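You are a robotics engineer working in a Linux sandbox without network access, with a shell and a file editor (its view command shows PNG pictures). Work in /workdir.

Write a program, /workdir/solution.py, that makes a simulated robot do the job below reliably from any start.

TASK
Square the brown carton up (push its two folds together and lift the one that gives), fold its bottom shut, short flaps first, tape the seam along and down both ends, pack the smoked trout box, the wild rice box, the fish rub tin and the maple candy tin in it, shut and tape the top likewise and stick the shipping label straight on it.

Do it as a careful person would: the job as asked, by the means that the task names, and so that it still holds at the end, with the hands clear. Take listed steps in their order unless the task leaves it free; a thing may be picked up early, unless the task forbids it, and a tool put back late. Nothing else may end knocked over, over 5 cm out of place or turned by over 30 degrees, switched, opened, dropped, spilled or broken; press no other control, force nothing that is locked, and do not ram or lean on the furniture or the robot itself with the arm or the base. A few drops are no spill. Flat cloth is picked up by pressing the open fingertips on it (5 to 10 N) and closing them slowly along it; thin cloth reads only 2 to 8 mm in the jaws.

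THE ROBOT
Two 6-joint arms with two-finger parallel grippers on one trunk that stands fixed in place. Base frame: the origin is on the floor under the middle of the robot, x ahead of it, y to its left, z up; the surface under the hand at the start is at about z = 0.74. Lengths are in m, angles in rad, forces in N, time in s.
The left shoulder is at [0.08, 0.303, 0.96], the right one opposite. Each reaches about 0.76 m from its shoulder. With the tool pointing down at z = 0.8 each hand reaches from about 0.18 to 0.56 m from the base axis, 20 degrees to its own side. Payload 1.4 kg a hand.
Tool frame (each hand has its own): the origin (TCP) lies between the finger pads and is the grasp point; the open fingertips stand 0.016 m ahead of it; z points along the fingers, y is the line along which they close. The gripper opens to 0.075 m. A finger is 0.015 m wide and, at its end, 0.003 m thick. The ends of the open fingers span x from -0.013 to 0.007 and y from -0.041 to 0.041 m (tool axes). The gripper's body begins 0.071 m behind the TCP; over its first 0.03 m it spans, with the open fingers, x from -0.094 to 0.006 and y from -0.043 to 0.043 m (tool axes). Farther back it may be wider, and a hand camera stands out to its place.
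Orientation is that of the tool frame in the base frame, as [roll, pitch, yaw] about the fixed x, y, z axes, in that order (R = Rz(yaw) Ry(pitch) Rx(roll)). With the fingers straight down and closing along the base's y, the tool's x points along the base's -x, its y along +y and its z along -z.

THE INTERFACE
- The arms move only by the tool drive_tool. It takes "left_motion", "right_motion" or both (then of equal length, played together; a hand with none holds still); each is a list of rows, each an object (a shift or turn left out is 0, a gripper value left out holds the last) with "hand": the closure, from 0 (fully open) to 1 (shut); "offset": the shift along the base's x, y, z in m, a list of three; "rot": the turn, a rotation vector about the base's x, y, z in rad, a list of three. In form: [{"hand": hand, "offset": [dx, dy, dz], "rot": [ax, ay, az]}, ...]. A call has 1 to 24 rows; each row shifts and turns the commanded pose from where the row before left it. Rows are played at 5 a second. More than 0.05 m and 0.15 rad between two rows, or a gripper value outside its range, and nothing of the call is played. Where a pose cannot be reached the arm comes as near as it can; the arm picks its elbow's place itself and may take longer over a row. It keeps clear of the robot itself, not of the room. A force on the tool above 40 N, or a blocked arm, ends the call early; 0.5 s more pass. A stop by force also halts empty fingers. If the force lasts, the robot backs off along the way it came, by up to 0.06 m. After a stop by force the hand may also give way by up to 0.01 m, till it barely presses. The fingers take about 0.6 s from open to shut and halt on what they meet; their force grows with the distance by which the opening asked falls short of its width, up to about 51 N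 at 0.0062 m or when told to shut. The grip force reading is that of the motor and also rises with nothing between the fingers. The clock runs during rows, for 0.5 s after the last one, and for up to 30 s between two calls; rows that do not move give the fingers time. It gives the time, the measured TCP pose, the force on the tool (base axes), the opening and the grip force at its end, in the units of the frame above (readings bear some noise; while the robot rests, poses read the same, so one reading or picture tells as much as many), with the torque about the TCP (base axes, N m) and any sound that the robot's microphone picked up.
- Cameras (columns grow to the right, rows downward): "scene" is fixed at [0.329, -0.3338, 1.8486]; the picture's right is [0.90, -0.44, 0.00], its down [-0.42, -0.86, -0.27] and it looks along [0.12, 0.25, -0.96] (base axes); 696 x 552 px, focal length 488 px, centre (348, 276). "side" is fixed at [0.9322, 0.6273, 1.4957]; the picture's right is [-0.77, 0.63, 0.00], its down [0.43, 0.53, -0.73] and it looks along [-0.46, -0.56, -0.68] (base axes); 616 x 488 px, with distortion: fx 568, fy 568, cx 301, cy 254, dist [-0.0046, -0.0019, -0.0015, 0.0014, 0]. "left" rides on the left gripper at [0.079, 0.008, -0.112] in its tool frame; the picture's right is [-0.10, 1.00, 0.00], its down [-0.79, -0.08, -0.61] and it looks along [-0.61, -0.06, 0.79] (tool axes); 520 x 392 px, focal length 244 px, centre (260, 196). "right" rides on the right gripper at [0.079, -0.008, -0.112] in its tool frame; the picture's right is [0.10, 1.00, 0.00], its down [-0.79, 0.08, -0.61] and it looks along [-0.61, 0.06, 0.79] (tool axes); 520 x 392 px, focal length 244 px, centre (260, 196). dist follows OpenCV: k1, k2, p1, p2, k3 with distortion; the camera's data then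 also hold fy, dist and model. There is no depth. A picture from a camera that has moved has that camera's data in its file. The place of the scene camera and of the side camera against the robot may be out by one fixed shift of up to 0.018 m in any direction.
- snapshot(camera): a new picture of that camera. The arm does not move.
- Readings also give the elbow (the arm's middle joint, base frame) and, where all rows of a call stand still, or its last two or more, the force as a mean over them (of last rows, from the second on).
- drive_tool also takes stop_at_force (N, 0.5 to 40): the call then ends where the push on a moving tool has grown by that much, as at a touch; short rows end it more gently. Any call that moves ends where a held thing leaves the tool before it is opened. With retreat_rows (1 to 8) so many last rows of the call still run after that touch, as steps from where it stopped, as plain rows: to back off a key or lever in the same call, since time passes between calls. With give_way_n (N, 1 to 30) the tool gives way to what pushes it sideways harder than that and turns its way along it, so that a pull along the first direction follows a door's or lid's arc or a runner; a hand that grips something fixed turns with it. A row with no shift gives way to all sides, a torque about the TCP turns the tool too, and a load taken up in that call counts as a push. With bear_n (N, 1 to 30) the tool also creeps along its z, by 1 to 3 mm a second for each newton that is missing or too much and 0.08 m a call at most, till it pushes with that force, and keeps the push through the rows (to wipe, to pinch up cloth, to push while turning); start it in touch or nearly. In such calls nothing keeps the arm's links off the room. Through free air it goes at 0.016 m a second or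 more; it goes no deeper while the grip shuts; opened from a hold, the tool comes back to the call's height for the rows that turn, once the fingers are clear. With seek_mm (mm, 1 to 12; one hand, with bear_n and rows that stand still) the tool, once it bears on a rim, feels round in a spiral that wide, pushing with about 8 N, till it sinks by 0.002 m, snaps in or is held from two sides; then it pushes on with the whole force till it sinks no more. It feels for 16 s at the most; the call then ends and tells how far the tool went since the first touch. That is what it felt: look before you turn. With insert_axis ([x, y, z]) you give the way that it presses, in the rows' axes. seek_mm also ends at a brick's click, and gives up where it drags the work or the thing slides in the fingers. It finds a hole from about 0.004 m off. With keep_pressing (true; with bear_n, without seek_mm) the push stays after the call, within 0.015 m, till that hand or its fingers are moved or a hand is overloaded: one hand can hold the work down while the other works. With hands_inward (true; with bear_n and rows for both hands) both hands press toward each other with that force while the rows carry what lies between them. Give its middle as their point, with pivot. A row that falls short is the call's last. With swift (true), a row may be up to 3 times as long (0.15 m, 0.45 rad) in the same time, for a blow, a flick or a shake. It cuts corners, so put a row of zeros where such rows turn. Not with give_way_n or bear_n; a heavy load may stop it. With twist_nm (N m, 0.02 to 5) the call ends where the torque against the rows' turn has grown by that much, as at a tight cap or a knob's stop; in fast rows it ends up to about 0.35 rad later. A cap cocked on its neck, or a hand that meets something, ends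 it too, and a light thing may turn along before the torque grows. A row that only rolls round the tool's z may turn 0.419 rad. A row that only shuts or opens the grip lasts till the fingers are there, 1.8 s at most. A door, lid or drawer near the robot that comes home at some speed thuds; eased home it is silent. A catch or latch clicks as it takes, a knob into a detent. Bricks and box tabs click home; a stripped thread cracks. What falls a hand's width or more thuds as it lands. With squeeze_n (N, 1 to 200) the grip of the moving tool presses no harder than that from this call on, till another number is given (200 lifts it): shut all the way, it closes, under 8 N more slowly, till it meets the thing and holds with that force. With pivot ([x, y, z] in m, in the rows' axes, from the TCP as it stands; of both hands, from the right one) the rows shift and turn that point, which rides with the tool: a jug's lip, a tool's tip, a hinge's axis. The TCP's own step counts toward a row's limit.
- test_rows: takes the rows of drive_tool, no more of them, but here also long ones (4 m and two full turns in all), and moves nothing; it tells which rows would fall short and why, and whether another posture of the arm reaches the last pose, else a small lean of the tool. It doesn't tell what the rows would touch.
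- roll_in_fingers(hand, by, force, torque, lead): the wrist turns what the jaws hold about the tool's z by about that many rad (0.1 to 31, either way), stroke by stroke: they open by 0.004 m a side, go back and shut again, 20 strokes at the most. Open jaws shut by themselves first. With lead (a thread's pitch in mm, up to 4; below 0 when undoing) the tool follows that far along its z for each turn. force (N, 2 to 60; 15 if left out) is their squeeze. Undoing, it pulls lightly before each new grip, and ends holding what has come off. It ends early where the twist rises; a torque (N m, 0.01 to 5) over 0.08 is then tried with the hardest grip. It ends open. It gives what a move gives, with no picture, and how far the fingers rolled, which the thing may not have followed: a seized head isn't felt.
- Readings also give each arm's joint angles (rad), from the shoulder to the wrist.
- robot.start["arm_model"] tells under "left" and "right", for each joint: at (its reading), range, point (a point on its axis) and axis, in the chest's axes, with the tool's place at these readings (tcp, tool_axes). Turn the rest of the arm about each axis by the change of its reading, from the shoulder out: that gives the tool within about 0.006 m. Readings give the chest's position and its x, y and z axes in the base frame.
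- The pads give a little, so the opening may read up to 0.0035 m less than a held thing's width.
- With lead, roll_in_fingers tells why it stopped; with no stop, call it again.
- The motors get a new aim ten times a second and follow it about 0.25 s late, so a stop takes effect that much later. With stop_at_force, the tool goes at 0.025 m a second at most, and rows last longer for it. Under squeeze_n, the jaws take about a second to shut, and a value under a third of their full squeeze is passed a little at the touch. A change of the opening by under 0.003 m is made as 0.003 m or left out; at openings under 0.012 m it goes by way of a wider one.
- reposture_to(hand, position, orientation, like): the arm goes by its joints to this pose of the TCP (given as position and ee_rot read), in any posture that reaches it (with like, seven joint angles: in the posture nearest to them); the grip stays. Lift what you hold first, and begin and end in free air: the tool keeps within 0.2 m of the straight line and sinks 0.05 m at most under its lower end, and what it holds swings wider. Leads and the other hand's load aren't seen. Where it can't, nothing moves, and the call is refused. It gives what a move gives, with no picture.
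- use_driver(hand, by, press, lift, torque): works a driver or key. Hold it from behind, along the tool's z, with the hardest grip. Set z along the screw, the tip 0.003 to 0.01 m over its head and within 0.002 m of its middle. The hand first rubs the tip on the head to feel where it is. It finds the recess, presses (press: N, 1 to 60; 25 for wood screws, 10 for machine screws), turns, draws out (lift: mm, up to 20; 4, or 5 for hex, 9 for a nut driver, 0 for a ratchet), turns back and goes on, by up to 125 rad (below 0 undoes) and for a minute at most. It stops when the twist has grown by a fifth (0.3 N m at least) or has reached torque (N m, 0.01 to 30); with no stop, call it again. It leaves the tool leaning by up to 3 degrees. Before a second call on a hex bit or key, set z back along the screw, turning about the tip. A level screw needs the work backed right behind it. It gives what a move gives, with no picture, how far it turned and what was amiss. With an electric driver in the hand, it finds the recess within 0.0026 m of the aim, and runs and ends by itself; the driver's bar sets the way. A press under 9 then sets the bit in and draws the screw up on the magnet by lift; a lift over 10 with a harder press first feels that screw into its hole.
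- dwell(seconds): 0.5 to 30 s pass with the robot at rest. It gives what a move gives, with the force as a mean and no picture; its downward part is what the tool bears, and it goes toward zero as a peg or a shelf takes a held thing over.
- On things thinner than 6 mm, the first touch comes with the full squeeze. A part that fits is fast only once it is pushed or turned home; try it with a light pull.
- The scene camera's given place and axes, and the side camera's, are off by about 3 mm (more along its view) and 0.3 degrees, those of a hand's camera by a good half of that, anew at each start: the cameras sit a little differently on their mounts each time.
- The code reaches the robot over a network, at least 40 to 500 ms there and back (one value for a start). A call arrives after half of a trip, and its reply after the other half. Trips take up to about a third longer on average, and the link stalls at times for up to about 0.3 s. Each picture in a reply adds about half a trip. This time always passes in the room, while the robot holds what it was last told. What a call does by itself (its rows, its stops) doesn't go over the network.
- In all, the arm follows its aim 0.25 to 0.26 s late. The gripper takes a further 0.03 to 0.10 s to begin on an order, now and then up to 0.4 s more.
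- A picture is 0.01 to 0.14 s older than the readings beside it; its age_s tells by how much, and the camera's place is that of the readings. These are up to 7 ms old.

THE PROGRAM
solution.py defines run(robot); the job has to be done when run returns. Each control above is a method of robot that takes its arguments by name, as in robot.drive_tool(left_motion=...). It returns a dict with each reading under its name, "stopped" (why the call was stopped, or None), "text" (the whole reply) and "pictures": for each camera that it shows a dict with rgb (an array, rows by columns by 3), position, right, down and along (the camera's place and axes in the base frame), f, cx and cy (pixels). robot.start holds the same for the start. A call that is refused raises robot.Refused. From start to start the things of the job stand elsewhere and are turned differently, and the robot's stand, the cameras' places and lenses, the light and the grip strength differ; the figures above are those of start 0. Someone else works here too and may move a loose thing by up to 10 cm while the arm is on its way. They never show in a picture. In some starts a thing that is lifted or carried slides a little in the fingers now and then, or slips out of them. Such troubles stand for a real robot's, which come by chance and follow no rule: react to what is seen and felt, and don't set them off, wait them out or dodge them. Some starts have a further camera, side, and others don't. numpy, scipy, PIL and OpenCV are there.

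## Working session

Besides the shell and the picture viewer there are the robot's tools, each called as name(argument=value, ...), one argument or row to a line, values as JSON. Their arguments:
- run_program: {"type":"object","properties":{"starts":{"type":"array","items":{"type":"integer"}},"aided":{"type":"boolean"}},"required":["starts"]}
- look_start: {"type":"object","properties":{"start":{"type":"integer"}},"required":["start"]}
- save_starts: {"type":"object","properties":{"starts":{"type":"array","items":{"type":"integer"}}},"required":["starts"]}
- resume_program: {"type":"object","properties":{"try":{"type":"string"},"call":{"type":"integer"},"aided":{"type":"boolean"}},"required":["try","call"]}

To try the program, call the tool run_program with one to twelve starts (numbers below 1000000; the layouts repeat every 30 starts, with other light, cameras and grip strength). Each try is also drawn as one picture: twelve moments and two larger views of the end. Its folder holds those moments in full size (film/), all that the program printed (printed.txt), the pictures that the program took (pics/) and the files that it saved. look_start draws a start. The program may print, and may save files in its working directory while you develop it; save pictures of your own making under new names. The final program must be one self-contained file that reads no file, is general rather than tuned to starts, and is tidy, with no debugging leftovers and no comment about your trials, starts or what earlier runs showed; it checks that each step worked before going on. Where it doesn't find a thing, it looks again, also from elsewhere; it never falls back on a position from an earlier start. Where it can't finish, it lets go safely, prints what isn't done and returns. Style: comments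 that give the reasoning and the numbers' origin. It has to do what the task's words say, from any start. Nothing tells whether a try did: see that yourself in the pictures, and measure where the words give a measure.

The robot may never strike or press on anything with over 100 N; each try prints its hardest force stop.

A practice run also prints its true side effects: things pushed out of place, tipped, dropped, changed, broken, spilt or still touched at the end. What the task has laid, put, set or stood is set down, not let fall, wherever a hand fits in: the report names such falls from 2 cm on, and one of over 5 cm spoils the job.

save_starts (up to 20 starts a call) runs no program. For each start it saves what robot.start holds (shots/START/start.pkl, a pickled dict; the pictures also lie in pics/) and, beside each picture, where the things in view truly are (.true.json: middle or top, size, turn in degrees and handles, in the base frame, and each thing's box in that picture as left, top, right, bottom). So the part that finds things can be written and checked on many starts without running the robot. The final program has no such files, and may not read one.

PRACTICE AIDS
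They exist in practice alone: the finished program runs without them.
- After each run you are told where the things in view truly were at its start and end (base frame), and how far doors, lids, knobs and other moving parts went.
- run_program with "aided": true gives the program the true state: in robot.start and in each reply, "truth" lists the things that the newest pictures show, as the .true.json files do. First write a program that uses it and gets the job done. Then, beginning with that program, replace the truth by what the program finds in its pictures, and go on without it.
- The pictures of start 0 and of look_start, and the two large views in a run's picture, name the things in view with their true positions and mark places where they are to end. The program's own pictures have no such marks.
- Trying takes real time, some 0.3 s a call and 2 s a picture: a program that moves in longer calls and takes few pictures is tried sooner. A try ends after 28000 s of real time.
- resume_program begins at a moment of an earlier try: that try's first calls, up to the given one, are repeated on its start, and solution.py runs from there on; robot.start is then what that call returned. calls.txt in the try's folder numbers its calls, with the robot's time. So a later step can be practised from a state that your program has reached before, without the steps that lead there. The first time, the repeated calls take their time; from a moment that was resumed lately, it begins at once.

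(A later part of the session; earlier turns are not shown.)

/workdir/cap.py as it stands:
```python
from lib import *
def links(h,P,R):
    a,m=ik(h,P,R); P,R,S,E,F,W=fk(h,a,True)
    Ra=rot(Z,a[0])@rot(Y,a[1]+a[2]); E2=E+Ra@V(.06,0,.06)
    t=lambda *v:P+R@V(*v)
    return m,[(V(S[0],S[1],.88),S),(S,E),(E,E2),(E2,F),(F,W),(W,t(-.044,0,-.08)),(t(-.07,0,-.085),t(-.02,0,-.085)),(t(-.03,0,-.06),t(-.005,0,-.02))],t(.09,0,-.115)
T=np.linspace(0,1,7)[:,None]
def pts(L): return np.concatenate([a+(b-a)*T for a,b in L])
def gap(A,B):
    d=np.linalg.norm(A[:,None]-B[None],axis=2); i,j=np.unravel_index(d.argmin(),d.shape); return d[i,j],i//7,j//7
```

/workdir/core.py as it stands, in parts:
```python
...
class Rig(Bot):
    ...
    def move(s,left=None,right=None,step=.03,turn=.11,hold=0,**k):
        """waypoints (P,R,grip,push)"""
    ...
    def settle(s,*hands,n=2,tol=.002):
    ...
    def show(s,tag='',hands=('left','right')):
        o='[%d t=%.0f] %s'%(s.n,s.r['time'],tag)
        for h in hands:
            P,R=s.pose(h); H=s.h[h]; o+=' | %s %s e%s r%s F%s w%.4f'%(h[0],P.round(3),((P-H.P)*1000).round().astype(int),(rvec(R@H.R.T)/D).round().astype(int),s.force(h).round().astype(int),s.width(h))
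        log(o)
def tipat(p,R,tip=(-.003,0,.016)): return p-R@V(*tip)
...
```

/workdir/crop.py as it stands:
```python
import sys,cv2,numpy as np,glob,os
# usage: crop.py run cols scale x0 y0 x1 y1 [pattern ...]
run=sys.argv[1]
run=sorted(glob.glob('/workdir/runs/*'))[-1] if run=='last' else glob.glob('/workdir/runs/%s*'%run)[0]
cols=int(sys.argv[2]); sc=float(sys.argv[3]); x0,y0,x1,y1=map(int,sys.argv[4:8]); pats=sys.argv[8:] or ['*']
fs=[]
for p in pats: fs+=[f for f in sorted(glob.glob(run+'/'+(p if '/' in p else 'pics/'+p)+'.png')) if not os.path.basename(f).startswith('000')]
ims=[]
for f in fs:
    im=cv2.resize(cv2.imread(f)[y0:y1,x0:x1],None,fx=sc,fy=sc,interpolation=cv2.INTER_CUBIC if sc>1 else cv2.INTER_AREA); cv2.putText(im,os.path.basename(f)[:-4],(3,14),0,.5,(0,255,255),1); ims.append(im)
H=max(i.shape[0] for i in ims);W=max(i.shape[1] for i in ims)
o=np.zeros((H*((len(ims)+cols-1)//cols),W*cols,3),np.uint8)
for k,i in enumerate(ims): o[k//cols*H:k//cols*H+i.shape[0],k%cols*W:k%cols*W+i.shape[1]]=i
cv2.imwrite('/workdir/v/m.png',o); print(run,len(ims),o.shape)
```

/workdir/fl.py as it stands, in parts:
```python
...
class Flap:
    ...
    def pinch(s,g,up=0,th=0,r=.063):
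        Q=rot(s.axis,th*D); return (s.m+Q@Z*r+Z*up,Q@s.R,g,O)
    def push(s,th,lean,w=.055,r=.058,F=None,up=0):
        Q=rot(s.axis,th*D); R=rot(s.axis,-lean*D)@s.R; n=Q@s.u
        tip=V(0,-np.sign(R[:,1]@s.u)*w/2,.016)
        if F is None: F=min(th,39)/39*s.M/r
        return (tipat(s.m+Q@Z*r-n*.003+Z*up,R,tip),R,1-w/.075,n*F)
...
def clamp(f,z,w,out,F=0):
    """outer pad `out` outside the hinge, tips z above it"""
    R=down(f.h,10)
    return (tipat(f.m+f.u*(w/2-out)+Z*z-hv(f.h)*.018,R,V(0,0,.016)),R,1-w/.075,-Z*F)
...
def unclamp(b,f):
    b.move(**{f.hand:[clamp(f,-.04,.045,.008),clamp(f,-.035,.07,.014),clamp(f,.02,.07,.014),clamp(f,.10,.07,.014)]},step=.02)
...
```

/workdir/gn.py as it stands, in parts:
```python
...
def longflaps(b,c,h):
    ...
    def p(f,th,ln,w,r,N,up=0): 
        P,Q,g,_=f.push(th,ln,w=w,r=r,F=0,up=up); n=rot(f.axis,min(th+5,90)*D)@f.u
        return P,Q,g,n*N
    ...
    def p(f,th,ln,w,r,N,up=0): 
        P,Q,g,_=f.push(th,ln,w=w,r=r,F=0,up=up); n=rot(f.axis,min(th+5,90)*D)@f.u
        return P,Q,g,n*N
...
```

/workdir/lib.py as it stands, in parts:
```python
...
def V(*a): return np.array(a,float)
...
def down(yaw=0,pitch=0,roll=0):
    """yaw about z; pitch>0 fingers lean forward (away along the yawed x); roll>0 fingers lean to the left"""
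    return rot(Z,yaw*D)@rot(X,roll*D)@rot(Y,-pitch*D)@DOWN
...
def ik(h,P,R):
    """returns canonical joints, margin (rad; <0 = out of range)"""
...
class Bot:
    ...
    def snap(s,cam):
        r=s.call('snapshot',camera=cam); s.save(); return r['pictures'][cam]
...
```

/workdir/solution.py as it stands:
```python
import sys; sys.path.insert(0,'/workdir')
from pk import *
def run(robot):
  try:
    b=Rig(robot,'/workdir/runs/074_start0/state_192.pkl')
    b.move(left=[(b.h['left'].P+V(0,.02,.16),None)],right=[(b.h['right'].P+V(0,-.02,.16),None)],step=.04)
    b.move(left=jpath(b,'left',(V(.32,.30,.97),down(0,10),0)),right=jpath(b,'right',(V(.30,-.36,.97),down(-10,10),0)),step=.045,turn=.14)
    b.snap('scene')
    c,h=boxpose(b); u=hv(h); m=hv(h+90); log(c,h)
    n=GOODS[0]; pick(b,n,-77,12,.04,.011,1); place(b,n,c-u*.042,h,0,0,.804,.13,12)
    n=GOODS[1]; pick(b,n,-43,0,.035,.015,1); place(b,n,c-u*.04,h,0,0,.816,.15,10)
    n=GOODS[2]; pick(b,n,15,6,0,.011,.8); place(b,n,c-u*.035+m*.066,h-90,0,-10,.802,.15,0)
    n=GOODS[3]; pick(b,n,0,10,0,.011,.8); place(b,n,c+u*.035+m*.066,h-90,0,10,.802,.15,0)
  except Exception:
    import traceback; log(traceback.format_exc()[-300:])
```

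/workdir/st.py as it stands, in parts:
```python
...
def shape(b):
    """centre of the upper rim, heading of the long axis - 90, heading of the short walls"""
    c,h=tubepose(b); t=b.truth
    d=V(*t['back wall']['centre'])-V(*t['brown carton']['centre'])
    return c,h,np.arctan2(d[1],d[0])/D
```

resume_program(
  try="074_start0",
  call=192,
  aided=true,
)

```text
start 0: the program ran to its end; ended at 477 s after 68 calls; force stops 0; side effects: none; picture: runs/075_start0/film.png
truly, at the start (base frame, m): brown carton middle [0.484, 0.089, 0.742], turned -100.0 degrees; smoked trout box middle [0.32, 0.256, 0.754], turned 103.0 degrees; brown carton inside top [0.441, 0.097, 0.823], turned -100.0 degrees; wild rice box middle [0.38, 0.427, 0.758], turned 137.0 degrees; fish rub tin middle [0.491, 0.428, 0.759], turned 173.0 degrees; maple candy tin middle [0.535, 0.306, 0.759], turned -6.0 degrees; shipping label middle [0.385, -0.496, 0.815], turned -65.0 degrees; brown carton back bottom flap middle [0.366, -0.052, 0.751], turned to 0.0 degrees (shut 90.0, open 0.0); brown carton back wall middle [0.456, -0.068, 0.751], turned to 178.0 degrees (shut 90.0, open 0.0); brown carton front bottom flap middle [0.395, 0.105, 0.742], turned to 0.0 degrees (shut 90.0, open 0.0); brown carton left bottom flap middle [0.404, 0.134, 0.748], turned to 0.0 degrees (shut 90.0, open 0.0); brown carton left wall middle [0.49, 0.119, 0.748], turned to 2.0 degrees (shut 90.0, open 0.0); brown carton back top flap middle [0.546, -0.084, 0.751], turned to 0.0 degrees (shut 90.0, open 0.0); brown carton front top flap middle [0.574, 0.073, 0.742], turned to 0.0 degrees (shut 90.0, open 0.0); brown carton left top flap middle [0.576, 0.104, 0.748], turned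 to 0.0 degrees (shut 90.0, open 0.0); blue tape gun middle [0.51, -0.295, 0.769], turned -8.0 degrees
truly, at the end (base frame, m): brown carton middle [0.471, -0.036, 0.792], turned -87.0 degrees; smoked trout box middle [0.378, -0.051, 0.76], turned -178.0 degrees; wild rice box middle [0.387, -0.05, 0.792], turned -177.0 degrees; fish rub tin middle [0.346, 0.019, 0.767], turned 72.0 degrees; maple candy tin middle [0.427, 0.028, 0.767], turned -90.0 degrees; shipping label middle [0.385, -0.496, 0.815], turned -65.0 degrees; blue tape gun middle [0.289, -0.313, 0.769], turned -70.0 degrees; brown carton left top flap middle [0.383, 0.071, 0.88], turned to -0.7 degrees (shut 90.0, open 0.0); brown carton right top flap middle [0.396, -0.152, 0.88], turned to 0.0 degrees (shut 90.0, open 0.0); label feeder middle [0.409, -0.485, 0.777], turned -65.0 degrees; brown carton left wall middle [0.383, 0.071, 0.792], turned to 89.9 degrees (shut 90.0, open 0.0); brown carton right wall middle [0.396, -0.152, 0.792], turned to 89.9 degrees (shut 90.0, open 0.0); brown carton back top flap middle [0.307, -0.046, 0.884], turned to -1.5 degrees (shut 90.0, open 0.0); brown carton left bottom flap middle [0.385, 0.03, 0.746], turned to 89.9 degrees (shut 90.0, open 0.0); brown carton front top flap middle [0.471, -0.036, 0.884], turned to 0.1 degrees (shut 90.0, open 0.0); brown carton back wall middle [0.308, -0.046, 0.792], turned to 90.1 degrees (shut 90.0, open 0.0)
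truly, parts that move: brown carton back bottom flap turns from 90 (shut) to 0 (open) degrees: 0 at the start, 0 to 90.1 on the way, 90 at the end; brown carton back wall turns from 90 (shut) to 0 (open) degrees: 178 at the start, 90.1 to 178 on the way, 90.1 at the end; brown carton front bottom flap turns from 90 (shut) to 0 (open) degrees: 0 at the start, 0 to 90.3 on the way, 90.2 at the end; brown carton left bottom flap turns from 90 (shut) to 0 (open) degrees: 0 at the start, 0 to 90 on the way, 89.9 at the end; brown carton left wall turns from 90 (shut) to 0 (open) degrees: 2 at the start, 2 to 89.9 on the way, 89.9 at the end; brown carton back top flap turns from 90 (shut) to 0 (open) degrees: 0 at the start, -3.5 to 1.1 on the way, -1.5 at the end; brown carton front top flap turns from 90 (shut) to 0 (open) degrees: 0 at the start, 0 to 0.1 on the way, 0.1 at the end; brown carton left top flap turns from 90 (shut) to 0 (open) degrees: 0 at the start, -0.7 to 0 on the way, -0.7 at the end
```

```bash
cd /workdir; cat runs/075*/log.txt | cut -c1-150; python3 crop.py last 4 .9 150 60 480 340 '*side'
```

```text
   jpath zmin 0.944
   jpath zmin 0.956
[ 0.394 -0.04   0.748] 4.0
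    smoked [0.32, 0.256, 0.754] 103.0 0 [0.74, 0.768]
[199 t=376] at | l [0.31  0.297 0.772] e[-1 -1 -1] r[0 0 0] F[0 0 2] w0.0745
[200 t=378] grip | l [0.31  0.297 0.771] e[ 0 -1 -1] r[0 0 0] F[-2  0  2] w0.0516
    smoked [0.321, 0.256, 0.754] 102.0 0 [0.74, 0.768]
[201 t=380] up | l [0.31  0.298 0.979] e[ 0 -1 -1] r[0 0 0] F[ 0  0 -4] w0.0516
    smoked [0.319, 0.256, 0.962] 102.0 1 [0.947, 0.976]
[202 t=383] over | l [ 0.351 -0.043  0.979] e[-1  0 -1] r[0 0 0] F[-7  7 -5] w0.0516
    smoked [0.387, -0.049, 0.96] -176.0 6 [0.943, 0.977]
[204 t=386] in | l [ 0.352 -0.044  0.92 ] e[ 0 -1 -1] r[0 0 0] F[-4  4 -3] w0.0516
    smoked [0.384, -0.05, 0.89] -177.0 13 [0.862, 0.918]
[206 t=388] low | l [ 0.353 -0.044  0.824] e[ 1 -1  0] r[0 0 0] F[-2  2  0] w0.0516
    smoked [0.386, -0.05, 0.795] -177.0 13 [0.767, 0.824]
[207 t=389] down | l [ 0.353 -0.044  0.807] e[ 1 -1  3] r[-1  0  0] F[-1  2  2] w0.0516
    smoked [0.386, -0.05, 0.778] -177.0 13 [0.75, 0.807]
    smoked [0.383, -0.05, 0.76] -177.0 4 [0.744, 0.776]
    smoked [0.383, -0.05, 0.76] -177.0 4 [0.744, 0.776]
   box (array([ 0.394, -0.04 ,  0.748]), 4.0)
    wild r [0.38, 0.427, 0.758] 137.0 0 [0.74, 0.776]
[216 t=403] at | l [0.353 0.451 0.776] e[-1  0 -1] r[0 0 0] F[-2 -1  1] w0.0745
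[217 t=405] grip | l [0.353 0.452 0.776] e[-2  1 -1] r[0 0 0] F[0 0 2] w0.0496
    wild r [0.381, 0.427, 0.758] 136.0 0 [0.74, 0.776]
[218 t=408] up | l [0.354 0.452 0.978] e[-1  2 -2] r[0 1 0] F[ 0  0 -4] w0.0496
    wild r [0.381, 0.428, 0.959] 136.0 1 [0.941, 0.978]
[219 t=411] over | l [ 0.352 -0.042  0.978] e[-2  1 -2] r[1 0 0] F[-6  7 -5] w0.0496
    wild r [0.389, -0.047, 0.968] -176.0 13 [0.938, 0.998]
[221 t=414] in | l [ 0.354 -0.043  0.92 ] e[ 0 -1  0] r[0 0 0] F[-2  1 -2] w0.0496
    wild r [0.388, -0.049, 0.9] -177.0 3 [0.88, 0.919]
[223 t=416] low | l [ 0.355 -0.044  0.837] e[ 1 -2  1] r[0 0 0] F[-4  4  0] w0.0496
    wild r [0.391, -0.05, 0.818] -177.0 4 [0.798, 0.838]
[224 t=417] down | l [ 0.357 -0.045  0.818] e[ 3 -2  2] r[0 0 0] F[ 2 -2  0] w0.0496
    wild r [0.392, -0.05, 0.798] -177.0 4 [0.778, 0.818]
    wild r [0.392, -0.05, 0.792] -177.0 4 [0.772, 0.812]
    wild r [0.392, -0.05, 0.792] -177.0 4 [0.772, 0.812]
   box (array([ 0.394, -0.04 ,  0.748]), 4.0)
    fish r [0.491, 0.428, 0.759] 173.0 0 [0.74, 0.779]
[232 t=430] at | l [0.488 0.428 0.784] e[-1  1  0] r[0 0 0] F[1 0 2] w0.0745
[233 t=432] grip | l [0.488 0.428 0.783] e[-1  0 -1] r[0 0 0] F[0 0 2] w0.0519
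    fish r [0.49, 0.431, 0.759] 173.0 0 [0.74, 0.779]
[234 t=434] up | l [0.486 0.427 0.97 ] e[ -3   0 -10] r[-1  2  0] F[-6 -2 -4] w0.0519
    fish r [0.489, 0.43, 0.947] 173.0 4 [0.925, 0.969]
[235 t=437] over | l [0.352 0.024 0.981] e[-2  0  1] r[0 0 0] F[-5  5 -4] w0.0519
    fish r [0.35, 0.014, 0.956] 71.0 1 [0.936, 0.976]
[238 t=441] in | l [0.354 0.025 0.92 ] e[0 2 0] r[1 0 0] F[0 0 0] w0.0519
    fish r [0.349, 0.018, 0.893] 71.0 10 [0.868, 0.918]
[240 t=443] low | l [0.355 0.024 0.822] e[0 0 0] r[1 0 0] F[0 0 0] w0.0519
    fish r [0.35, 0.017, 0.795] 71.0 10 [0.77, 0.82]
[241 t=444] down | l [0.355 0.024 0.806] e[0 1 4] r[1 0 0] F[-1  0  2] w0.0519
    fish r [0.35, 0.018, 0.78] 71.0 10 [0.754, 0.805]
    fish r [0.348, 0.019, 0.767] 72.0 0 [0.747, 0.786]
    fish r [0.346, 0.019, 0.767] 72.0 0 [0.747, 0.786]
   box (array([ 0.394, -0.04 ,  0.748]), 4.0)
    maple  [0.535, 0.306, 0.759] -6.0 0 [0.74, 0.779]
[247 t=456] at | l [0.532 0.307 0.784] e[0 1 0] r[0 0 0] F[1 0 1] w0.0748
[248 t=457] grip | l [0.532 0.307 0.783] e[ 0  1 -1] r[0 0 0] F[-2  0  2] w0.0516
    maple  [0.535, 0.306, 0.76] -6.0 0 [0.74, 0.779]
[249 t=460] up | l [0.532 0.308 0.976] e[-1  2 -4] r[0 1 1] F[9 0 3] w0.0516
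    maple  [0.54, 0.307, 0.96] -6.0 5 [0.938, 0.982]
[250 t=463] over | l [0.424 0.029 0.98 ] e[0 0 0] r[0 0 0] F[-7  6 -6] w0.0516
    maple  [0.426, 0.023, 0.955] -89.0 16 [0.925, 0.984]
[253 t=467] in | l [0.425 0.027 0.916] e[ 1 -1 -4] r[0 0 0] F[-3  1 -2] w0.0516
    maple  [0.426, 0.021, 0.89] -90.0 16 [0.862, 0.919]
[255 t=469] low | l [0.423 0.03  0.822] e[-1  1  0] r[0 0 0] F[ 0 -1  1] w0.0516
    maple  [0.425, 0.023, 0.797] -90.0 16 [0.768, 0.826]
[256 t=470] down | l [0.423 0.031 0.804] e[-2  3  2] r[0 0 0] F[ 2 -2  3] w0.0516
    maple  [0.424, 0.025, 0.779] -90.0 16 [0.75, 0.807]
    maple  [0.427, 0.028, 0.767] -90.0 0 [0.747, 0.786]
    maple  [0.427, 0.028, 0.767] -90.0 0 [0.747, 0.786]
   box (array([ 0.394, -0.04 ,  0.748]), 4.0)
/workdir/runs/075_start0 4 (252, 1188, 3)
```

View /workdir/v/m.png

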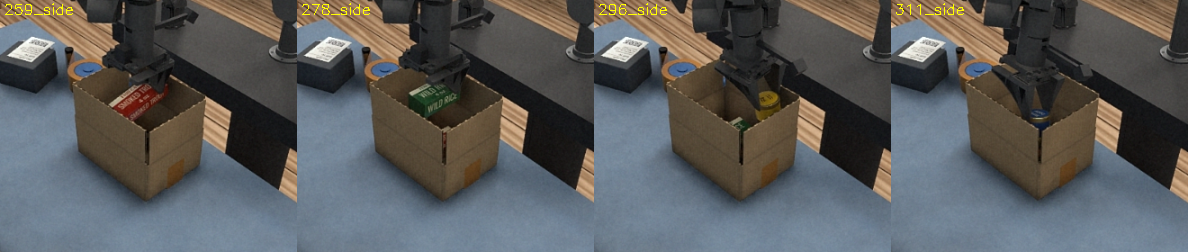

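```bash
cd /workdir; ls runs/075_start0/state* | tail -1; for r in 030 054 055 056; do echo "== $r"; cat runs/${r}_start0/solution.py; done; cat runs/056_start0/log.txt | cut -c1-200
```

```text
runs/075_start0/state_260.pkl
== 030
import sys; sys.path.insert(0,'/workdir')
from st import *
def run(robot):
  try:
    b=Rig(robot,'/workdir/runs/022_start0/state_041.pkl')
    P=b.h['right'].P
    b.move(right=[(P+V(0,-.04,.045),None),(P+V(-.07,-.12,.06),down(0,25))]); look(b); tube(b)
    c,h,hs=shape(b); log(c,h,hs)
    def at(hand,hs,th,lean,r,w,g,up=0,F=0):
        s=SIDE[hand]; u=-s*hv(hs+90); m=c+s*hv(h+90)*.11
        R=down(hs,20,s*lean); d=u*np.sin(th*D)+Z*np.cos(th*D); n=u*np.cos(th*D)-Z*np.sin(th*D)
        tip=V(0,s*w/2,.016 if w else 0)
        return (tipat(m+d*r+Z*up-(n*.002 if w else 0),R,tip),R,g,n*F)
    def two(*ks,**k): b.move(**{hd:[at(hd,*a) for a in ks] for hd in SIDE},**k)
    two((hs,0,0,.065,0,.4,.045),step=.04); b.settle('left','right')
    two((hs,0,0,.065,0,.4)); two((hs,0,0,.065,0,1)); b.show('pinch'); tube(b)
    two((h-3,0,0,.065,0,1)); b.show('shear'); tube(b); log(shape(b))
    two((h-3,10,10,.065,0,1,0,1)); b.show('10'); tube(b); b.snap('side')
    w=.025;g=1-w/.075
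    two((h,14,0,.055,w,g,0,1.5)); b.show('open'); tube(b)
    for th,lean in ((22,-5),(32,-10),(45,-15),(60,-15),(75,-15),(90,-15),(110,-12),(125,-8),(135,-5)):
        two((h,th,lean,.055,w,g,0,min(th,50)*D*.35/.055),step=.012); b.show(th); tube(b)
        if th in(45,135): b.snap('side')
        if abs(b.truth['left wall']['now']-90)>22: return
    b.call('dwell',seconds=3); tube(b)
    two((h,110,-12,.055,w,g,0,2),(h,90,-15,.055,w,g),(h,60,-15,.06,w,g),(h,60,-15,.06,w,g,.06),step=.015); tube(b)
    b.call('dwell',seconds=5); tube(b); b.snap('side')
  except Exception:
    import traceback; log(traceback.format_exc()[-400:])
== 054
import sys; sys.path.insert(0,'/workdir')
from gn import *
def run(robot):
  try:
    b=Rig(robot,'/workdir/runs/049_start0/state_128.pkl')
    c,h=V(.457,-.045,.924),11; m=hv(h+90)
    def go(s,z,al,Fm,Fz):
        b.move(right=[gtool(c+m*s+Z*z,m,al,m*Fm+Z*Fz)],step=.012,turn=.06); gshow(b,c,h,(s,z)); tube(b)
    go(-.12,-.055,122,0,0); go(-.117,-.055,122,4.5,0); go(-.117,-.025,122,4.5,0); b.snap('scene')
    go(-.117,-.025,122,6,0); go(-.117,-.01,122,6,0); b.snap('scene'); others(b)
    go(-.117,0,120,6,0)
    go(-.112,.009,112,4,-4); go(-.10,.012,100,1,-7); go(-.06,.012,85,.5,-7); go(-.02,.012,80,.5,-7); b.snap('scene')
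  except Exception:
    import traceback; log(traceback.format_exc()[-300:])
== 055
import sys; sys.path.insert(0,'/workdir')
from gn import *
def run(robot):
  try:
    b=Rig(robot,'/workdir/runs/030_start0/state_049.pkl')
    h=-1; c=V(.4175,.044,.9215)
    L=Flap(c,h,'left','left'); R=Flap(c,h,'right','right')
    b.move(right=[R.pinch(1,th=-6)])
    path=((0,5,.062,0),(15,10,.062,1.5),(30,14,.062,2.5),(45,18,.062,3),(60,20,.062,3),(75,20,.062,3),(90,20,.06,3),(105,18,.058,3.5),(120,12,.056,4),(132,6,.056,4.5))
    for f in (L,R):
        b.move(**{f.hand:[f.push(t,ln,r=r,F=F) for t,ln,r,F in path]},step=.012,hold=15); tube(b)
        b.move(**{f.hand:[f.push(t,ln,r=.056,F=0) for t,ln in ((100,15),(80,15))]+[f.push(70,10,F=0,up=.05)]},step=.02); tube(b)
    c,h,_=shape(b)
    N=Flap(c,h,'near','left',.06,45)
    b.move(right=[(V(.40,-.25,1.03),down(30,35),None,O)],left=[N.pinch(.5,.05)]); b.settle('left')
    b.move(left=[N.pinch(.5)]); b.settle('left'); b.move(left=[N.pinch(1)]); tube(b)
    c,h=V(.455,-.11,.9215),7
    N=Flap(c,h,'near','left',.06,45)
    b.move(left=[N.pinch(1)],step=.015,turn=.05); b.settle('left'); b.show('moved'); tube(b)
    c,h,_=shape(b); log(c,h)
    F=Flap(c,h,'far','right',.06,25)
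    b.move(right=[F.push(-12,-30,F=0,up=.05)],step=.04); b.settle('right'); b.move(right=[F.push(-8,-30,F=0)]); b.show('far'); tube(b)
    for th,f in ((8,4),(15,8),(20,10),(22,13),(25,16),(35,12),(50,10),(70,10),(90,10)):
        P,Q,g,N_=F.push(th,np.interp(th,(0,30,80),(-30,-22,0)),r=.065,F=f,w=.05)
        b.move(right=[(P,Q,g,N_)],left=[(None,None,None,-N_*V(1,1,0)*np.interp(th,(22,60),(.9,.6)))],step=.012); b.show(th); tube(b)
        if th>=35 and b.truth['back bottom flap']['now']<22: return
  except Exception:
    import traceback; log(traceback.format_exc()[-300:])
== 056
import sys; sys.path.insert(0,'/workdir')
from gn import *
def run(robot):
  try:
    b=Rig(robot,'/workdir/runs/030_start0/state_049.pkl')
    h=-1; c=V(.4175,.044,.9215)
    L=Flap(c,h,'left','left'); R=Flap(c,h,'right','right')
    b.move(right=[R.pinch(1,th=-6)])
    path=((0,5,.062,0),(15,10,.062,1.5),(30,14,.062,2.5),(45,18,.062,3),(60,20,.062,3),(75,20,.062,3),(90,20,.06,3),(105,18,.058,3.5),(120,12,.056,4),(135,6,.056,4.5))
    def fold(f):
        b.move(**{f.hand:[f.push(t,ln,r=r,F=F) for t,ln,r,F in path]},step=.012,hold=15); tube(b)
        b.move(**{f.hand:[f.push(t,ln,r=.056,F=0) for t,ln in ((100,15),(80,15))]+[f.push(70,10,F=0,up=.06)]},step=.02); tube(b)
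    fold(L)
    c,h,_=shape(b)
    N=Flap(c,h,'near','left',.06,45)
    b.move(left=[N.pinch(.5,.06)]); b.settle('left')
    b.move(left=[N.pinch(.5)]); b.settle('left'); b.move(left=[N.pinch(1)]); tube(b)
    fold(R)
    b.move(right=[(V(.40,-.25,1.03),down(30,35),None,O)])
    c,h=V(.455,-.11,.9215),7
    N=Flap(c,h,'near','left',.06,45)
    b.move(left=[N.pinch(1)],step=.015,turn=.05); b.settle('left'); b.show('moved'); tube(b)
    c,h,_=shape(b); log(c,h)
    F=Flap(c,h,'far','right',.06,25)
    b.move(right=[F.push(-12,-30,F=0,up=.05)],step=.04); b.settle('right'); b.move(right=[F.push(-8,-30,F=0)]); b.show('far'); tube(b)
    for th,f in ((8,4),(15,8),(20,10),(22,13),(25,16),(35,12),(50,10),(70,10),(90,10)):
        P,Q,g,N_=F.push(th,np.interp(th,(0,30,80),(-30,-22,0)),r=.065,F=f,w=.05)
        b.move(right=[(P,Q,g,N_)],left=[(None,None,None,-N_*V(1,1,0)*np.interp(th,(22,60),(.9,.6)))],step=.012); b.show(th); tube(b)
        if th>=35 and b.truth['back bottom flap']['now']<22: return
  except Exception:
    import traceback; log(traceback.format_exc()[-300:])
   tube [0.332, 0.044, 0.871] -89.0 90 walls 89.5 ax [0.0, 0.0, 1.0]  B [125.7, -6.1, -0.3, -0.3]  T [0.0, -0.0, 1.7, 1.1]
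   tube [0.332, 0.044, 0.871] -89.0 90 walls 89.4 ax [0.0, 0.0, 1.0]  B [73.0, -6.0, -0.2, -0.4]  T [0.0, -0.0, 1.7, 1.1]
   tube [0.333, 0.044, 0.871] -89.0 90 walls 89.5 ax [0.0, 0.0, 1.0]  B [73.0, -6.0, -2.2, -0.4]  T [0.0, -0.0, 1.6, 1.1]
   tube [0.334, 0.046, 0.871] -88.0 90 walls 87.0 ax [0.0, 0.0, 1.0]  B [72.9, 126.2, -2.1, -1.3]  T [0.0, -0.0, 0.8, 1.1]
   tube [0.333, 0.046, 0.871] -88.0 90 walls 87.6 ax [0.0, 0.0, 1.0]  B [72.9, 73.5, -2.0, -1.3]  T [0.0, -0.0, 0.8, 1.1]
[64 t=120] moved | l [ 0.367 -0.059  0.985] e[-1  1  1] r[0 0 0] F[-1  2  2] w0.0026 | r [ 0.402 -0.251  1.031] e[ 2 -1  1] r[0 0 0] F[2 1 1] w0.0548
   tube [0.373, -0.118, 0.871] -83.0 90 walls 87.4 ax [0.0, 0.0, 1.0]  B [72.9, 73.4, -1.6, -1.2]  T [0.0, -0.0, 0.7, 1.1]
[ 0.454  -0.111   0.9215] 7.188537142736649
[66 t=124] far | l [ 0.367 -0.059  0.985] e[-1  1  1] r[0 0 0] F[-1  3  3] w0.0026 | r [ 0.527 -0.167  0.98 ] e[4 2 3] r[ 0 -1  0] F[ 5 -1  2] w0.0548
   tube [0.373, -0.118, 0.871] -83.0 90 walls 87.4 ax [0.0, 0.0, 1.0]  B [72.9, 73.4, -1.6, -1.0]  T [0.0, -0.0, 0.7, 0.6]
[67 t=126] 8 | l [ 0.368 -0.059  0.985] e[0 1 1] r[0 0 0] F[-4  3  2] w0.0026 | r [ 0.503 -0.17   0.985] e[-4  1 -2] r[0 1 0] F[2 0 0] w0.0502
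   tube [0.369, -0.12, 0.871] -85.0 89 walls 89.9 ax [-0.02, 0.0, 1.0]  B [72.9, 73.7, 0.2, 8.7]  T [0.0, -0.0, -0.7, 0.6]
[68 t=127] 15 | l [ 0.367 -0.059  0.986] e[-1  1  1] r[0 0 0] F[-4  1  6] w0.0029 | r [ 0.496 -0.172  0.986] e[-4  0 -1] r[ 0  1 -1] F[ 4 -1  1] w0.0505
   tube [0.366, -0.121, 0.871] -85.0 88 walls 89.9 ax [-0.04, 0.0, 1.0]  B [72.9, 73.8, 1.6, 8.9]  T [0.0, -0.0, -0.7, 0.6]
[69 t=128] 20 | l [ 0.366 -0.059  0.985] e[-2  1  1] r[0 0 0] F[-9  1  4] w0.0029 | r [ 0.49  -0.175  0.987] e[-4 -2  1] r[ 0  1 -1] F[7 0 2] w0.0508
   tube [0.364, -0.121, 0.871] -86.0 88 walls 89.9 ax [-0.04, 0.0, 1.0]  B [73.0, 73.8, 2.4, 9.0]  T [0.0, -0.0, -0.3, 0.6]
[70 t=130] 22 | l [ 0.365 -0.06   0.985] e[-3  1  1] r[ 0  1 -1] F[-10   2   6] w0.0029 | r [ 0.486 -0.177  0.986] e[-7 -3  0] r[ 0  2 -1] F[10  0  5] w0.0510
   tube [0.36, -0.121, 0.871] -86.0 88 walls 89.9 ax [-0.04, 0.0, 1.0]  B [73.1, 73.9, 3.0, 9.1]  T [0.0, -0.0, 2.1, 0.6]
  >> ['stopped in row 2 (right hand): the arm was blocked; the commanded pose is now the measured one']
e(b)
    ~~~~~~^^^^^^^^^^^^^^^^^^^^^^^^^^^^^^^^^^^^^^^^^^^^^^^^^^^^^^^^^^^^^^^^^^^^^^^^^^^^^^^^^^^^^^^^^^^^^^^^^
  File "/workdir/core.py", line 45, in move
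    if not k.get('stop_at_force'): raise Exception('stopped')
                                   ^^^^^^^^^^^^^^^^^^^^^^^^^^
Exception: stopped
```

```bash
cd /workdir; ./py - <<'E'
from pk import *
from cap import *
for zc in (.9215,.8425):
  for c,h in ((V(.455,-.11,zc),7),(V(.44,-.09,zc),7),(V(.43,-.07,zc),7)):
    o=[]
    for pitch in (20,30,40):
        L=Flap(c,h,'left','left',0,pitch); R=Flap(c,h,'right','right',0,pitch)
        path=((0,5,.062,0),(15,10,.062,1.5),(30,14,.062,2.5),(45,18,.062,3),(60,20,.062,3),(75,20,.062,3),(90,20,.06,3),(105,18,.058,3.5),(120,12,.056,4),(135,6,.056,4.5))
        o.append((pitch,[round(ik('left',*p[:2])[1],2) for p in [L.pinch(1,.045),L.pinch(1)]],round(min(ik('left',*L.push(t,ln,r=r)[:2])[1] for t,ln,r,F in path),2), round(min(gap(pts(links('left',*L.push(t,ln,r=r)[:2])[1]),pts(links('right',*R.pinch(1)[:2])[1]))[0] for t,ln,r,F in path),3)))
    print(c,[(p,list(map(float,a)),float(b),float(g)) for p,a,b,g in o])
E
```

```text
[ 0.455  -0.11    0.9215] [(20, [-0.4, 0.04], -0.26, 0.149), (30, [0.1, 0.37], 0.37, 0.149), (40, [0.43, 0.63], 0.62, 0.148)]
[ 0.44   -0.09    0.9215] [(20, [-0.17, 0.21], 0.19, 0.149), (30, [0.24, 0.45], 0.45, 0.149), (40, [0.49, 0.68], 0.67, 0.148)]
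[ 0.43   -0.07    0.9215] [(20, [0.05, 0.29], 0.28, 0.149), (30, [0.31, 0.51], 0.5, 0.149), (40, [0.54, 0.73], 0.72, 0.148)]
[ 0.455  -0.11    0.8425] [(20, [0.27, 0.46], 0.47, 0.149), (30, [0.52, 0.7], 0.7, 0.149), (40, [0.76, 0.92], 0.92, 0.148)]
[ 0.44   -0.09    0.8425] [(20, [0.37, 0.55], 0.55, 0.149), (30, [0.59, 0.76], 0.77, 0.149), (40, [0.81, 0.98], 0.98, 0.148)]
[ 0.43   -0.07    0.8425] [(20, [0.43, 0.61], 0.61, 0.149), (30, [0.64, 0.81], 0.81, 0.149), (40, [0.86, 1.02], 1.02, 0.148)]
```

```bash
cd /workdir; cat > cl.py <<'E'
from pk import *
def tube(b):
    t=b.truth; c=t['brown carton']; e=b.mem.get('end','bottom')
    log('   tube',c['centre'],c['yaw'],c['tilt'],'walls',t['left wall']['now'],' B',[t.get(w+' %s flap'%e,{}).get('now') for w in ('left','right','front','back')])
import st,fl,gn
st.tube=fl.tube=gn.tube=tube
PATH=((0,5,.062,0),(15,10,.062,1.5),(30,14,.062,2.5),(45,18,.062,3),(60,20,.062,3),(75,20,.062,3),(90,20,.06,3),(105,18,.058,3.5),(120,12,.056,4))
def shorts(b,c,h,goal,hg):
    def fl2(c,h): return Flap(c,h,'left','left',0,30),Flap(c,h,'right','right',0,20)
    L,R=fl2(c,h)
    b.move(left=[L.pinch(.3,.06)],right=[R.pinch(.3,.06)],step=.04,turn=.14); b.settle('left','right')
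    b.move(left=[L.pinch(.3)],right=[R.pinch(.3)]); b.move(left=[L.pinch(1)],right=[R.pinch(1)]); b.show('pinch'); tube(b)
    c,h=goal,hg; L,R=fl2(c,h); m=hv(h+90); u=hv(h)
    b.move(left=[L.pinch(1,.003)],right=[R.pinch(1,.003)],step=.015,turn=.05); b.move(left=[L.pinch(1)],right=[R.pinch(1)]); b.settle('left','right'); b.show('moved'); tube(b); log(shape(b))
    b.move(left=[L.pinch(1,th=-6)],right=[R.push(0,5,r=.062)])
    b.move(right=[R.push(t,ln,r=r,F=F) for t,ln,r,F in PATH],step=.012,hold=8); tube(b)
    b.move(right=[R.push(t,ln,r=.056,F=0) for t,ln in ((100,15),(80,15))]+[R.push(70,10,F=0,up=.03),clamp(R,.045,.075,.014)],step=.02); b.settle('right'); tube(b)
    b.move(right=[clamp(R,-.0415,.075,.014,3)],step=.015); b.show('deep'); tube(b)
    b.move(right=[clamp(R,-.0415,w,o,2) for w,o in ((.06,.011),(.045,.008),(.033,.005),(.0235,.003))],step=.005); b.show('sq'); tube(b); b.snap('side')
    b.move(left=[L.push(0,5,r=.062)])
    b.move(left=[L.push(t,ln,r=r,F=F) for t,ln,r,F in PATH+((130,8,.056,4.5),)],step=.012,hold=15); b.show('L'); tube(b); b.snap('side')
    Rh=down(h-90,55); w=.035
    def hold(z,out,F,back=0): return (tipat(c+u*(-.084-out+w/2)+m*(.068+back)+Z*z,Rh,V(.002,0,.016)),Rh,1-w/.075,F)
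    b.move(left=[L.push(t,ln,r=.056,F=0) for t,ln in ((100,15),(80,15))]+[L.push(70,10,F=0,up=.07),hold(.10,.012,O,.06)],step=.025); b.settle('left')
    b.move(left=[hold(.045,.012,O),hold(.02,.008,O),hold(-.006,.004,-Z*4),hold(-.006,0,-Z*4)],step=.012); b.show('hold'); tube(b)
    unclamp(b,R); tube(b); b.snap('side'); log(shape(b))
E
cat > solution.py <<'E'
import sys; sys.path.insert(0,'/workdir')
from cl import *
def run(robot):
  try:
    b=Rig(robot,'/workdir/runs/075_start0/state_260.pkl'); b.mem['end']='top'
    c,h=V(.3895,-.0405,.8425),3
    shorts(b,c,h,V(.45,-.105,.8425),5)
    longflaps(b,V(.45,-.105,.8425),5); b.snap('side'); log(shape(b))
  except Exception:
    import traceback; log(traceback.format_exc()[-300:])
E
./py dry.py
```

```text
  !! gap 293 0.113 <- [293 t=542] 15 | l [ 0.445 -0.
dry done
```

resume_program(
  try="075_start0",
  call=260,
  aided=true,
)

```text
start 0: the program ran to its end; ended at 586 s after 58 calls; force stops 0; side effects: post carton back top is still touched; post carton front top is still touched; picture: runs/076_start0/film.png
truly, at the start (base frame, m): brown carton middle [0.484, 0.089, 0.742], turned -100.0 degrees; smoked trout box middle [0.32, 0.256, 0.754], turned 103.0 degrees; brown carton inside top [0.441, 0.097, 0.823], turned -100.0 degrees; wild rice box middle [0.38, 0.427, 0.758], turned 137.0 degrees; fish rub tin middle [0.491, 0.428, 0.759], turned 173.0 degrees; maple candy tin middle [0.535, 0.306, 0.759], turned -6.0 degrees; shipping label middle [0.385, -0.496, 0.815], turned -65.0 degrees; brown carton back bottom flap middle [0.366, -0.052, 0.751], turned to 0.0 degrees (shut 90.0, open 0.0); brown carton back wall middle [0.456, -0.068, 0.751], turned to 178.0 degrees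 (shut 90.0, open 0.0); brown carton front bottom flap middle [0.395, 0.105, 0.742], turned to 0.0 degrees (shut 90.0, open 0.0); brown carton left bottom flap middle [0.404, 0.134, 0.748], turned to 0.0 degrees (shut 90.0, open 0.0); brown carton left wall middle [0.49, 0.119, 0.748], turned to 2.0 degrees (shut 90.0, open 0.0); brown carton back top flap middle [0.546, -0.084, 0.751], turned to 0.0 degrees (shut 90.0, open 0.0); brown carton front top flap middle [0.574, 0.073, 0.742], turned to 0.0 degrees (shut 90.0, open 0.0); brown carton left top flap middle [0.576, 0.104, 0.748], turned to 0.0 degrees (shut 90.0, open 0.0); blue tape gun middle [0.51, -0.295, 0.769], turned -8.0 degrees
truly, at the end (base frame, m): brown carton middle [0.529, -0.107, 0.792], turned -87.0 degrees; shipping label middle [0.385, -0.496, 0.815], turned -65.0 degrees; brown carton left top flap middle [0.443, -0.041, 0.839], turned to 90.0 degrees (shut 90.0, open 0.0); brown carton left wall middle [0.441, 0.0, 0.792], turned to 89.8 degrees (shut 90.0, open 0.0); brown carton back top flap middle [0.406, -0.114, 0.843], turned to 90.3 degrees (shut 90.0, open 0.0); brown carton front top flap middle [0.489, -0.109, 0.843], turned to 90.2 degrees (shut 90.0, open 0.0); brown carton left bottom flap middle [0.443, -0.041, 0.745], turned to 89.7 degrees (shut 90.0, open 0.0); brown carton back wall middle [0.366, -0.117, 0.792], turned to 90.2 degrees (shut 90.0, open 0.0); brown carton back bottom flap middle [0.406, -0.114, 0.742], turned to 90.0 degrees (shut 90.0, open 0.0); brown carton right top flap middle [0.452, -0.183, 0.836], turned to 94.3 degrees (shut 90.0, open 0.0); brown carton right wall middle [0.454, -0.224, 0.792], turned to 89.8 degrees (shut 90.0, open 0.0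); blue tape gun middle [0.289, -0.313, 0.769], turned -70.0 degrees; label feeder middle [0.409, -0.485, 0.777], turned -65.0 degrees; leaflet middle [0.864, -0.032, 0.873], turned -86.0 degrees
truly, parts that move: brown carton back bottom flap turns from 90 (shut) to 0 (open) degrees: 0 at the start, 0 to 90 on the way, 90 at the end; brown carton back wall turns from 90 (shut) to 0 (open) degrees: 178 at the start, 90.1 to 178 on the way, 90.2 at the end; brown carton front bottom flap turns from 90 (shut) to 0 (open) degrees: 0 at the start, 0 to 90.2 on the way, 90 at the end; brown carton left bottom flap turns from 90 (shut) to 0 (open) degrees: 0 at the start, 0 to 89.9 on the way, 89.7 at the end; brown carton left wall turns from 90 (shut) to 0 (open) degrees: 2 at the start, 2 to 89.9 on the way, 89.8 at the end; brown carton back top flap turns from 90 (shut) to 0 (open) degrees: 0 at the start, -3.5 to 90.3 on the way, 90.3 at the end; brown carton front top flap turns from 90 (shut) to 0 (open) degrees: 0 at the start, 0 to 90.4 on the way, 90.2 at the end; brown carton left top flap turns from 90 (shut) to 0 (open) degrees: 0 at the start, -5.6 to 129.5 on the way, 90 at the end
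```

```bash
cd /workdir; ./ll; python3 crop.py last 3 1.1 110 20 440 320 '*side'
```

```text
/workdir/runs/076_start0
[264 t=484] pinch | l [0.383 0.075 0.902] e[-1  5 -1]  | r [ 0.399 -0.153  0.902] e[ 4 -3  0]  ## [0.471, -0.036, 0.792] -87.0 89.9  B [0.7, 1.2, 0.1, -1.5]
[268 t=489] moved | l [0.439 0.009 0.903] e[-2  5  0]  | r [ 0.46  -0.215  0.902] e[ 1  0 -1]  ## [0.53, -0.098, 0.792] -85.0 89.9  B [0.5, 0.4, 0.1, -1.5]
(array([ 0.449 , -0.1045,  0.8425]), np.float64(5.124923345979056), np.float64(-175.0909378613445)) ## [0.531, -0.099, 0.792] -85.0 89.9  B [-5.3, 120.1, 0.1, -1.5] ## [0.531, -0.099, 0.792] -85.0 90 walls 89.9  B [-5.4, 67.6, 0.1, -1.5]
[274 t=503] deep | l [0.44  0.016 0.902] e[ 1  5 -1]  | r [ 0.439 -0.194  0.815] e[ 3 -1  1]  ## [0.531, -0.099, 0.792] -86.0 89.9  B [-5.4, 122.5, 0.1, -1.5]
  >> ['stopped in row 4 (right hand): the held thing left the tool; the commanded pose is now the measured one']
[276 t=506] sq | l [0.441 0.017 0.902] e[1 6 0]  | r [ 0.441 -0.21   0.814] e[ 3 -3  0]  ## [0.532, -0.1, 0.792] -86.0 89.9  B [-5.6, 156.4, 0.1, 0.7]
[280 t=516] L | l [ 0.438 -0.058  0.824] e[-1  8  0]  | r [ 0.441 -0.209  0.814] e[ 3 -2  0]  ## [0.531, -0.099, 0.792] -85.0 89.9  B [129.4, 155.4, 0.1, 2.2]
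[285 t=528] hold | l [ 0.376 -0.033  0.847] e[-1 -2  0]  | r [ 0.441 -0.209  0.814] e[ 3 -1  0]  ## [0.531, -0.099, 0.792] -85.0 89.9  B [89.7, 155.3, 0.1, 7.8] ## [0.531, -0.099, 0.792] -85.0 90 walls 89.9  B [89.8, 94.4, 0.1, 7.9]
(array([ 0.45  , -0.1055,  0.8425]), np.float64(4.614766577888446), np.float64(-175.44004991258817))
[291 t=539] far | l [ 0.376 -0.033  0.847] e[-1 -2  0]  | r [ 0.515 -0.11   0.9  ] e[1 1 5]  ## [0.531, -0.099, 0.792] -85.0 89.8  B [90.0, 94.4, 0.1, 8.1]
[292 t=540] 8 | l [ 0.381 -0.032  0.847] e[ 5 -1 -1]  | r [ 0.494 -0.111  0.9  ] e[-5  2 -5]  ## [0.531, -0.099, 0.792] -85.0 89.8  B [90.5, 94.4, 14.3, 10.0]
[293 t=542] 15 | l [ 0.384 -0.032  0.847] e[7 0 0]  | r [ 0.476 -0.113  0.896] e[-15   1  -9]  ## [0.531, -0.099, 0.792] -85.0 89.8  B [90.5, 94.4, 26.0, 10.1]
[294 t=543] 35 | l [ 0.383 -0.032  0.847] e[ 6 -1  0]  | r [ 0.459 -0.116  0.888] e[-11   0 -10]  ## [0.531, -0.101, 0.792] -86.0 89.8  B [90.5, 94.4, 42.5, 9.8]
[295 t=544] 60 | l [ 0.382 -0.033  0.847] e[ 5 -2 -1]  | r [ 0.445 -0.118  0.875] e[-6 -1 -9]  ## [0.531, -0.101, 0.792] -86.0 89.8  B [90.5, 94.4, 65.2, 9.7]
[296 t=546] 90 | l [ 0.379 -0.033  0.846] e[ 2 -2 -1]  | r [ 0.448 -0.12   0.852] e[ 7 -2 -4]  ## [0.531, -0.101, 0.792] -86.0 89.8  B [90.9, 94.4, 90.3, 9.2]
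[299 t=554] hook | l [ 0.379 -0.033  0.846] e[ 2 -2 -1]  | r [ 0.552 -0.125  0.839] e[4 3 1]  ## [0.531, -0.101, 0.792] -86.0 89.8  B [91.4, 94.4, 54.8, 9.0]
[300 t=556] up | l [ 0.377 -0.06   0.901] e[ -8   0 -17]  | r [ 0.553 -0.125  0.839] e[4 3 1]  ## [0.531, -0.105, 0.792] -85.0 89.8  B [87.6, 94.3, 55.5, 1.5]
[301 t=558] 8 | l [ 0.399 -0.062  0.912] e[ 0 -4 -8]  | r [ 0.542 -0.126  0.834] e[-6  2 -4]  ## [0.529, -0.107, 0.792] -87.0 89.8  B [88.0, 94.3, 61.8, 5.3]
[302 t=559] 15 | l [ 0.406 -0.061  0.911] e[ 0 -4 -8]  | r [ 0.54  -0.126  0.832] e[-8  1 -5]  ## [0.529, -0.107, 0.792] -87.0 89.8  B [88.1, 94.3, 62.1, 12.2]
[303 t=560] 25 | l [ 0.413 -0.06   0.91 ] e[-2 -4 -8]  | r [ 0.54  -0.126  0.832] e[-8  1 -6]  ## [0.529, -0.107, 0.792] -87.0 89.8  B [88.1, 94.3, 62.1, 21.9]
[304 t=561] 40 | l [ 0.426 -0.059  0.902] e[  0  -4 -12]  | r [ 0.54  -0.126  0.832] e[-8  1 -6]  ## [0.529, -0.107, 0.792] -87.0 89.8  B [88.1, 94.3, 62.1, 43.4]
[306 t=563] 55 | l [ 0.428 -0.059  0.882] e[ -9  -5 -21]  | r [ 0.541 -0.126  0.833] e[-7  2 -5]  ## [0.529, -0.107, 0.792] -87.0 89.8  B [88.1, 94.3, 62.1, 63.8]
[307 t=565] 70 | l [ 0.435 -0.058  0.868] e[ -9  -4 -21]  | r [ 0.543 -0.126  0.834] e[-6  2 -4]  ## [0.529, -0.107, 0.792] -87.0 89.8  B [89.4, 94.3, 64.2, 84.8]
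[308 t=566] 88 | l [ 0.436 -0.058  0.862] e[-13  -5  -8]  | r [ 0.544 -0.126  0.835] e[-4  2 -3]  ## [0.529, -0.107, 0.792] -87.0 89.8  B [90.0, 94.3, 67.2, 90.3] ## [0.529, -0.107, 0.792] -87.0 90 walls 89.8  B [87.3, 94.3, 50.7, 51.1]
[314 t=580] 0.04 | l [ 0.446 -0.035  0.9  ] e[ 3 -3  4]  | r [ 0.401 -0.328  1.   ] e[1 2 0]  ## [0.529, -0.107, 0.792] -87.0 89.8  B [87.3, 94.3, 51.3, 52.7]
[315 t=582] 0.025 | l [ 0.442 -0.03   0.872] e[ -1   1 -10]  | r [ 0.402 -0.328  1.   ] e[2 2 0]  ## [0.529, -0.107, 0.792] -87.0 89.8  B [88.8, 94.3, 74.6, 74.0]
[316 t=584] 0.012 | l [ 0.441 -0.028  0.855] e[ -2   3 -13]  | r [ 0.402 -0.328  1.   ] e[2 2 0]  ## [0.529, -0.107, 0.792] -87.0 89.8  B [90.0, 94.3, 89.8, 90.3]
[317 t=585] 0.003 | l [ 0.44  -0.028  0.853] e[-3  4 -6]  | r [ 0.402 -0.328  1.   ] e[2 2 0]  ## [0.529, -0.107, 0.792] -87.0 89.8  B [90.0, 94.3, 90.2, 90.3]
(array([ 0.4475, -0.112 ,  0.8425]), np.float64(3.3214757633460437), np.float64(-176.4893215697327))
/workdir/runs/076_start0 5 (660, 1089, 3)
```

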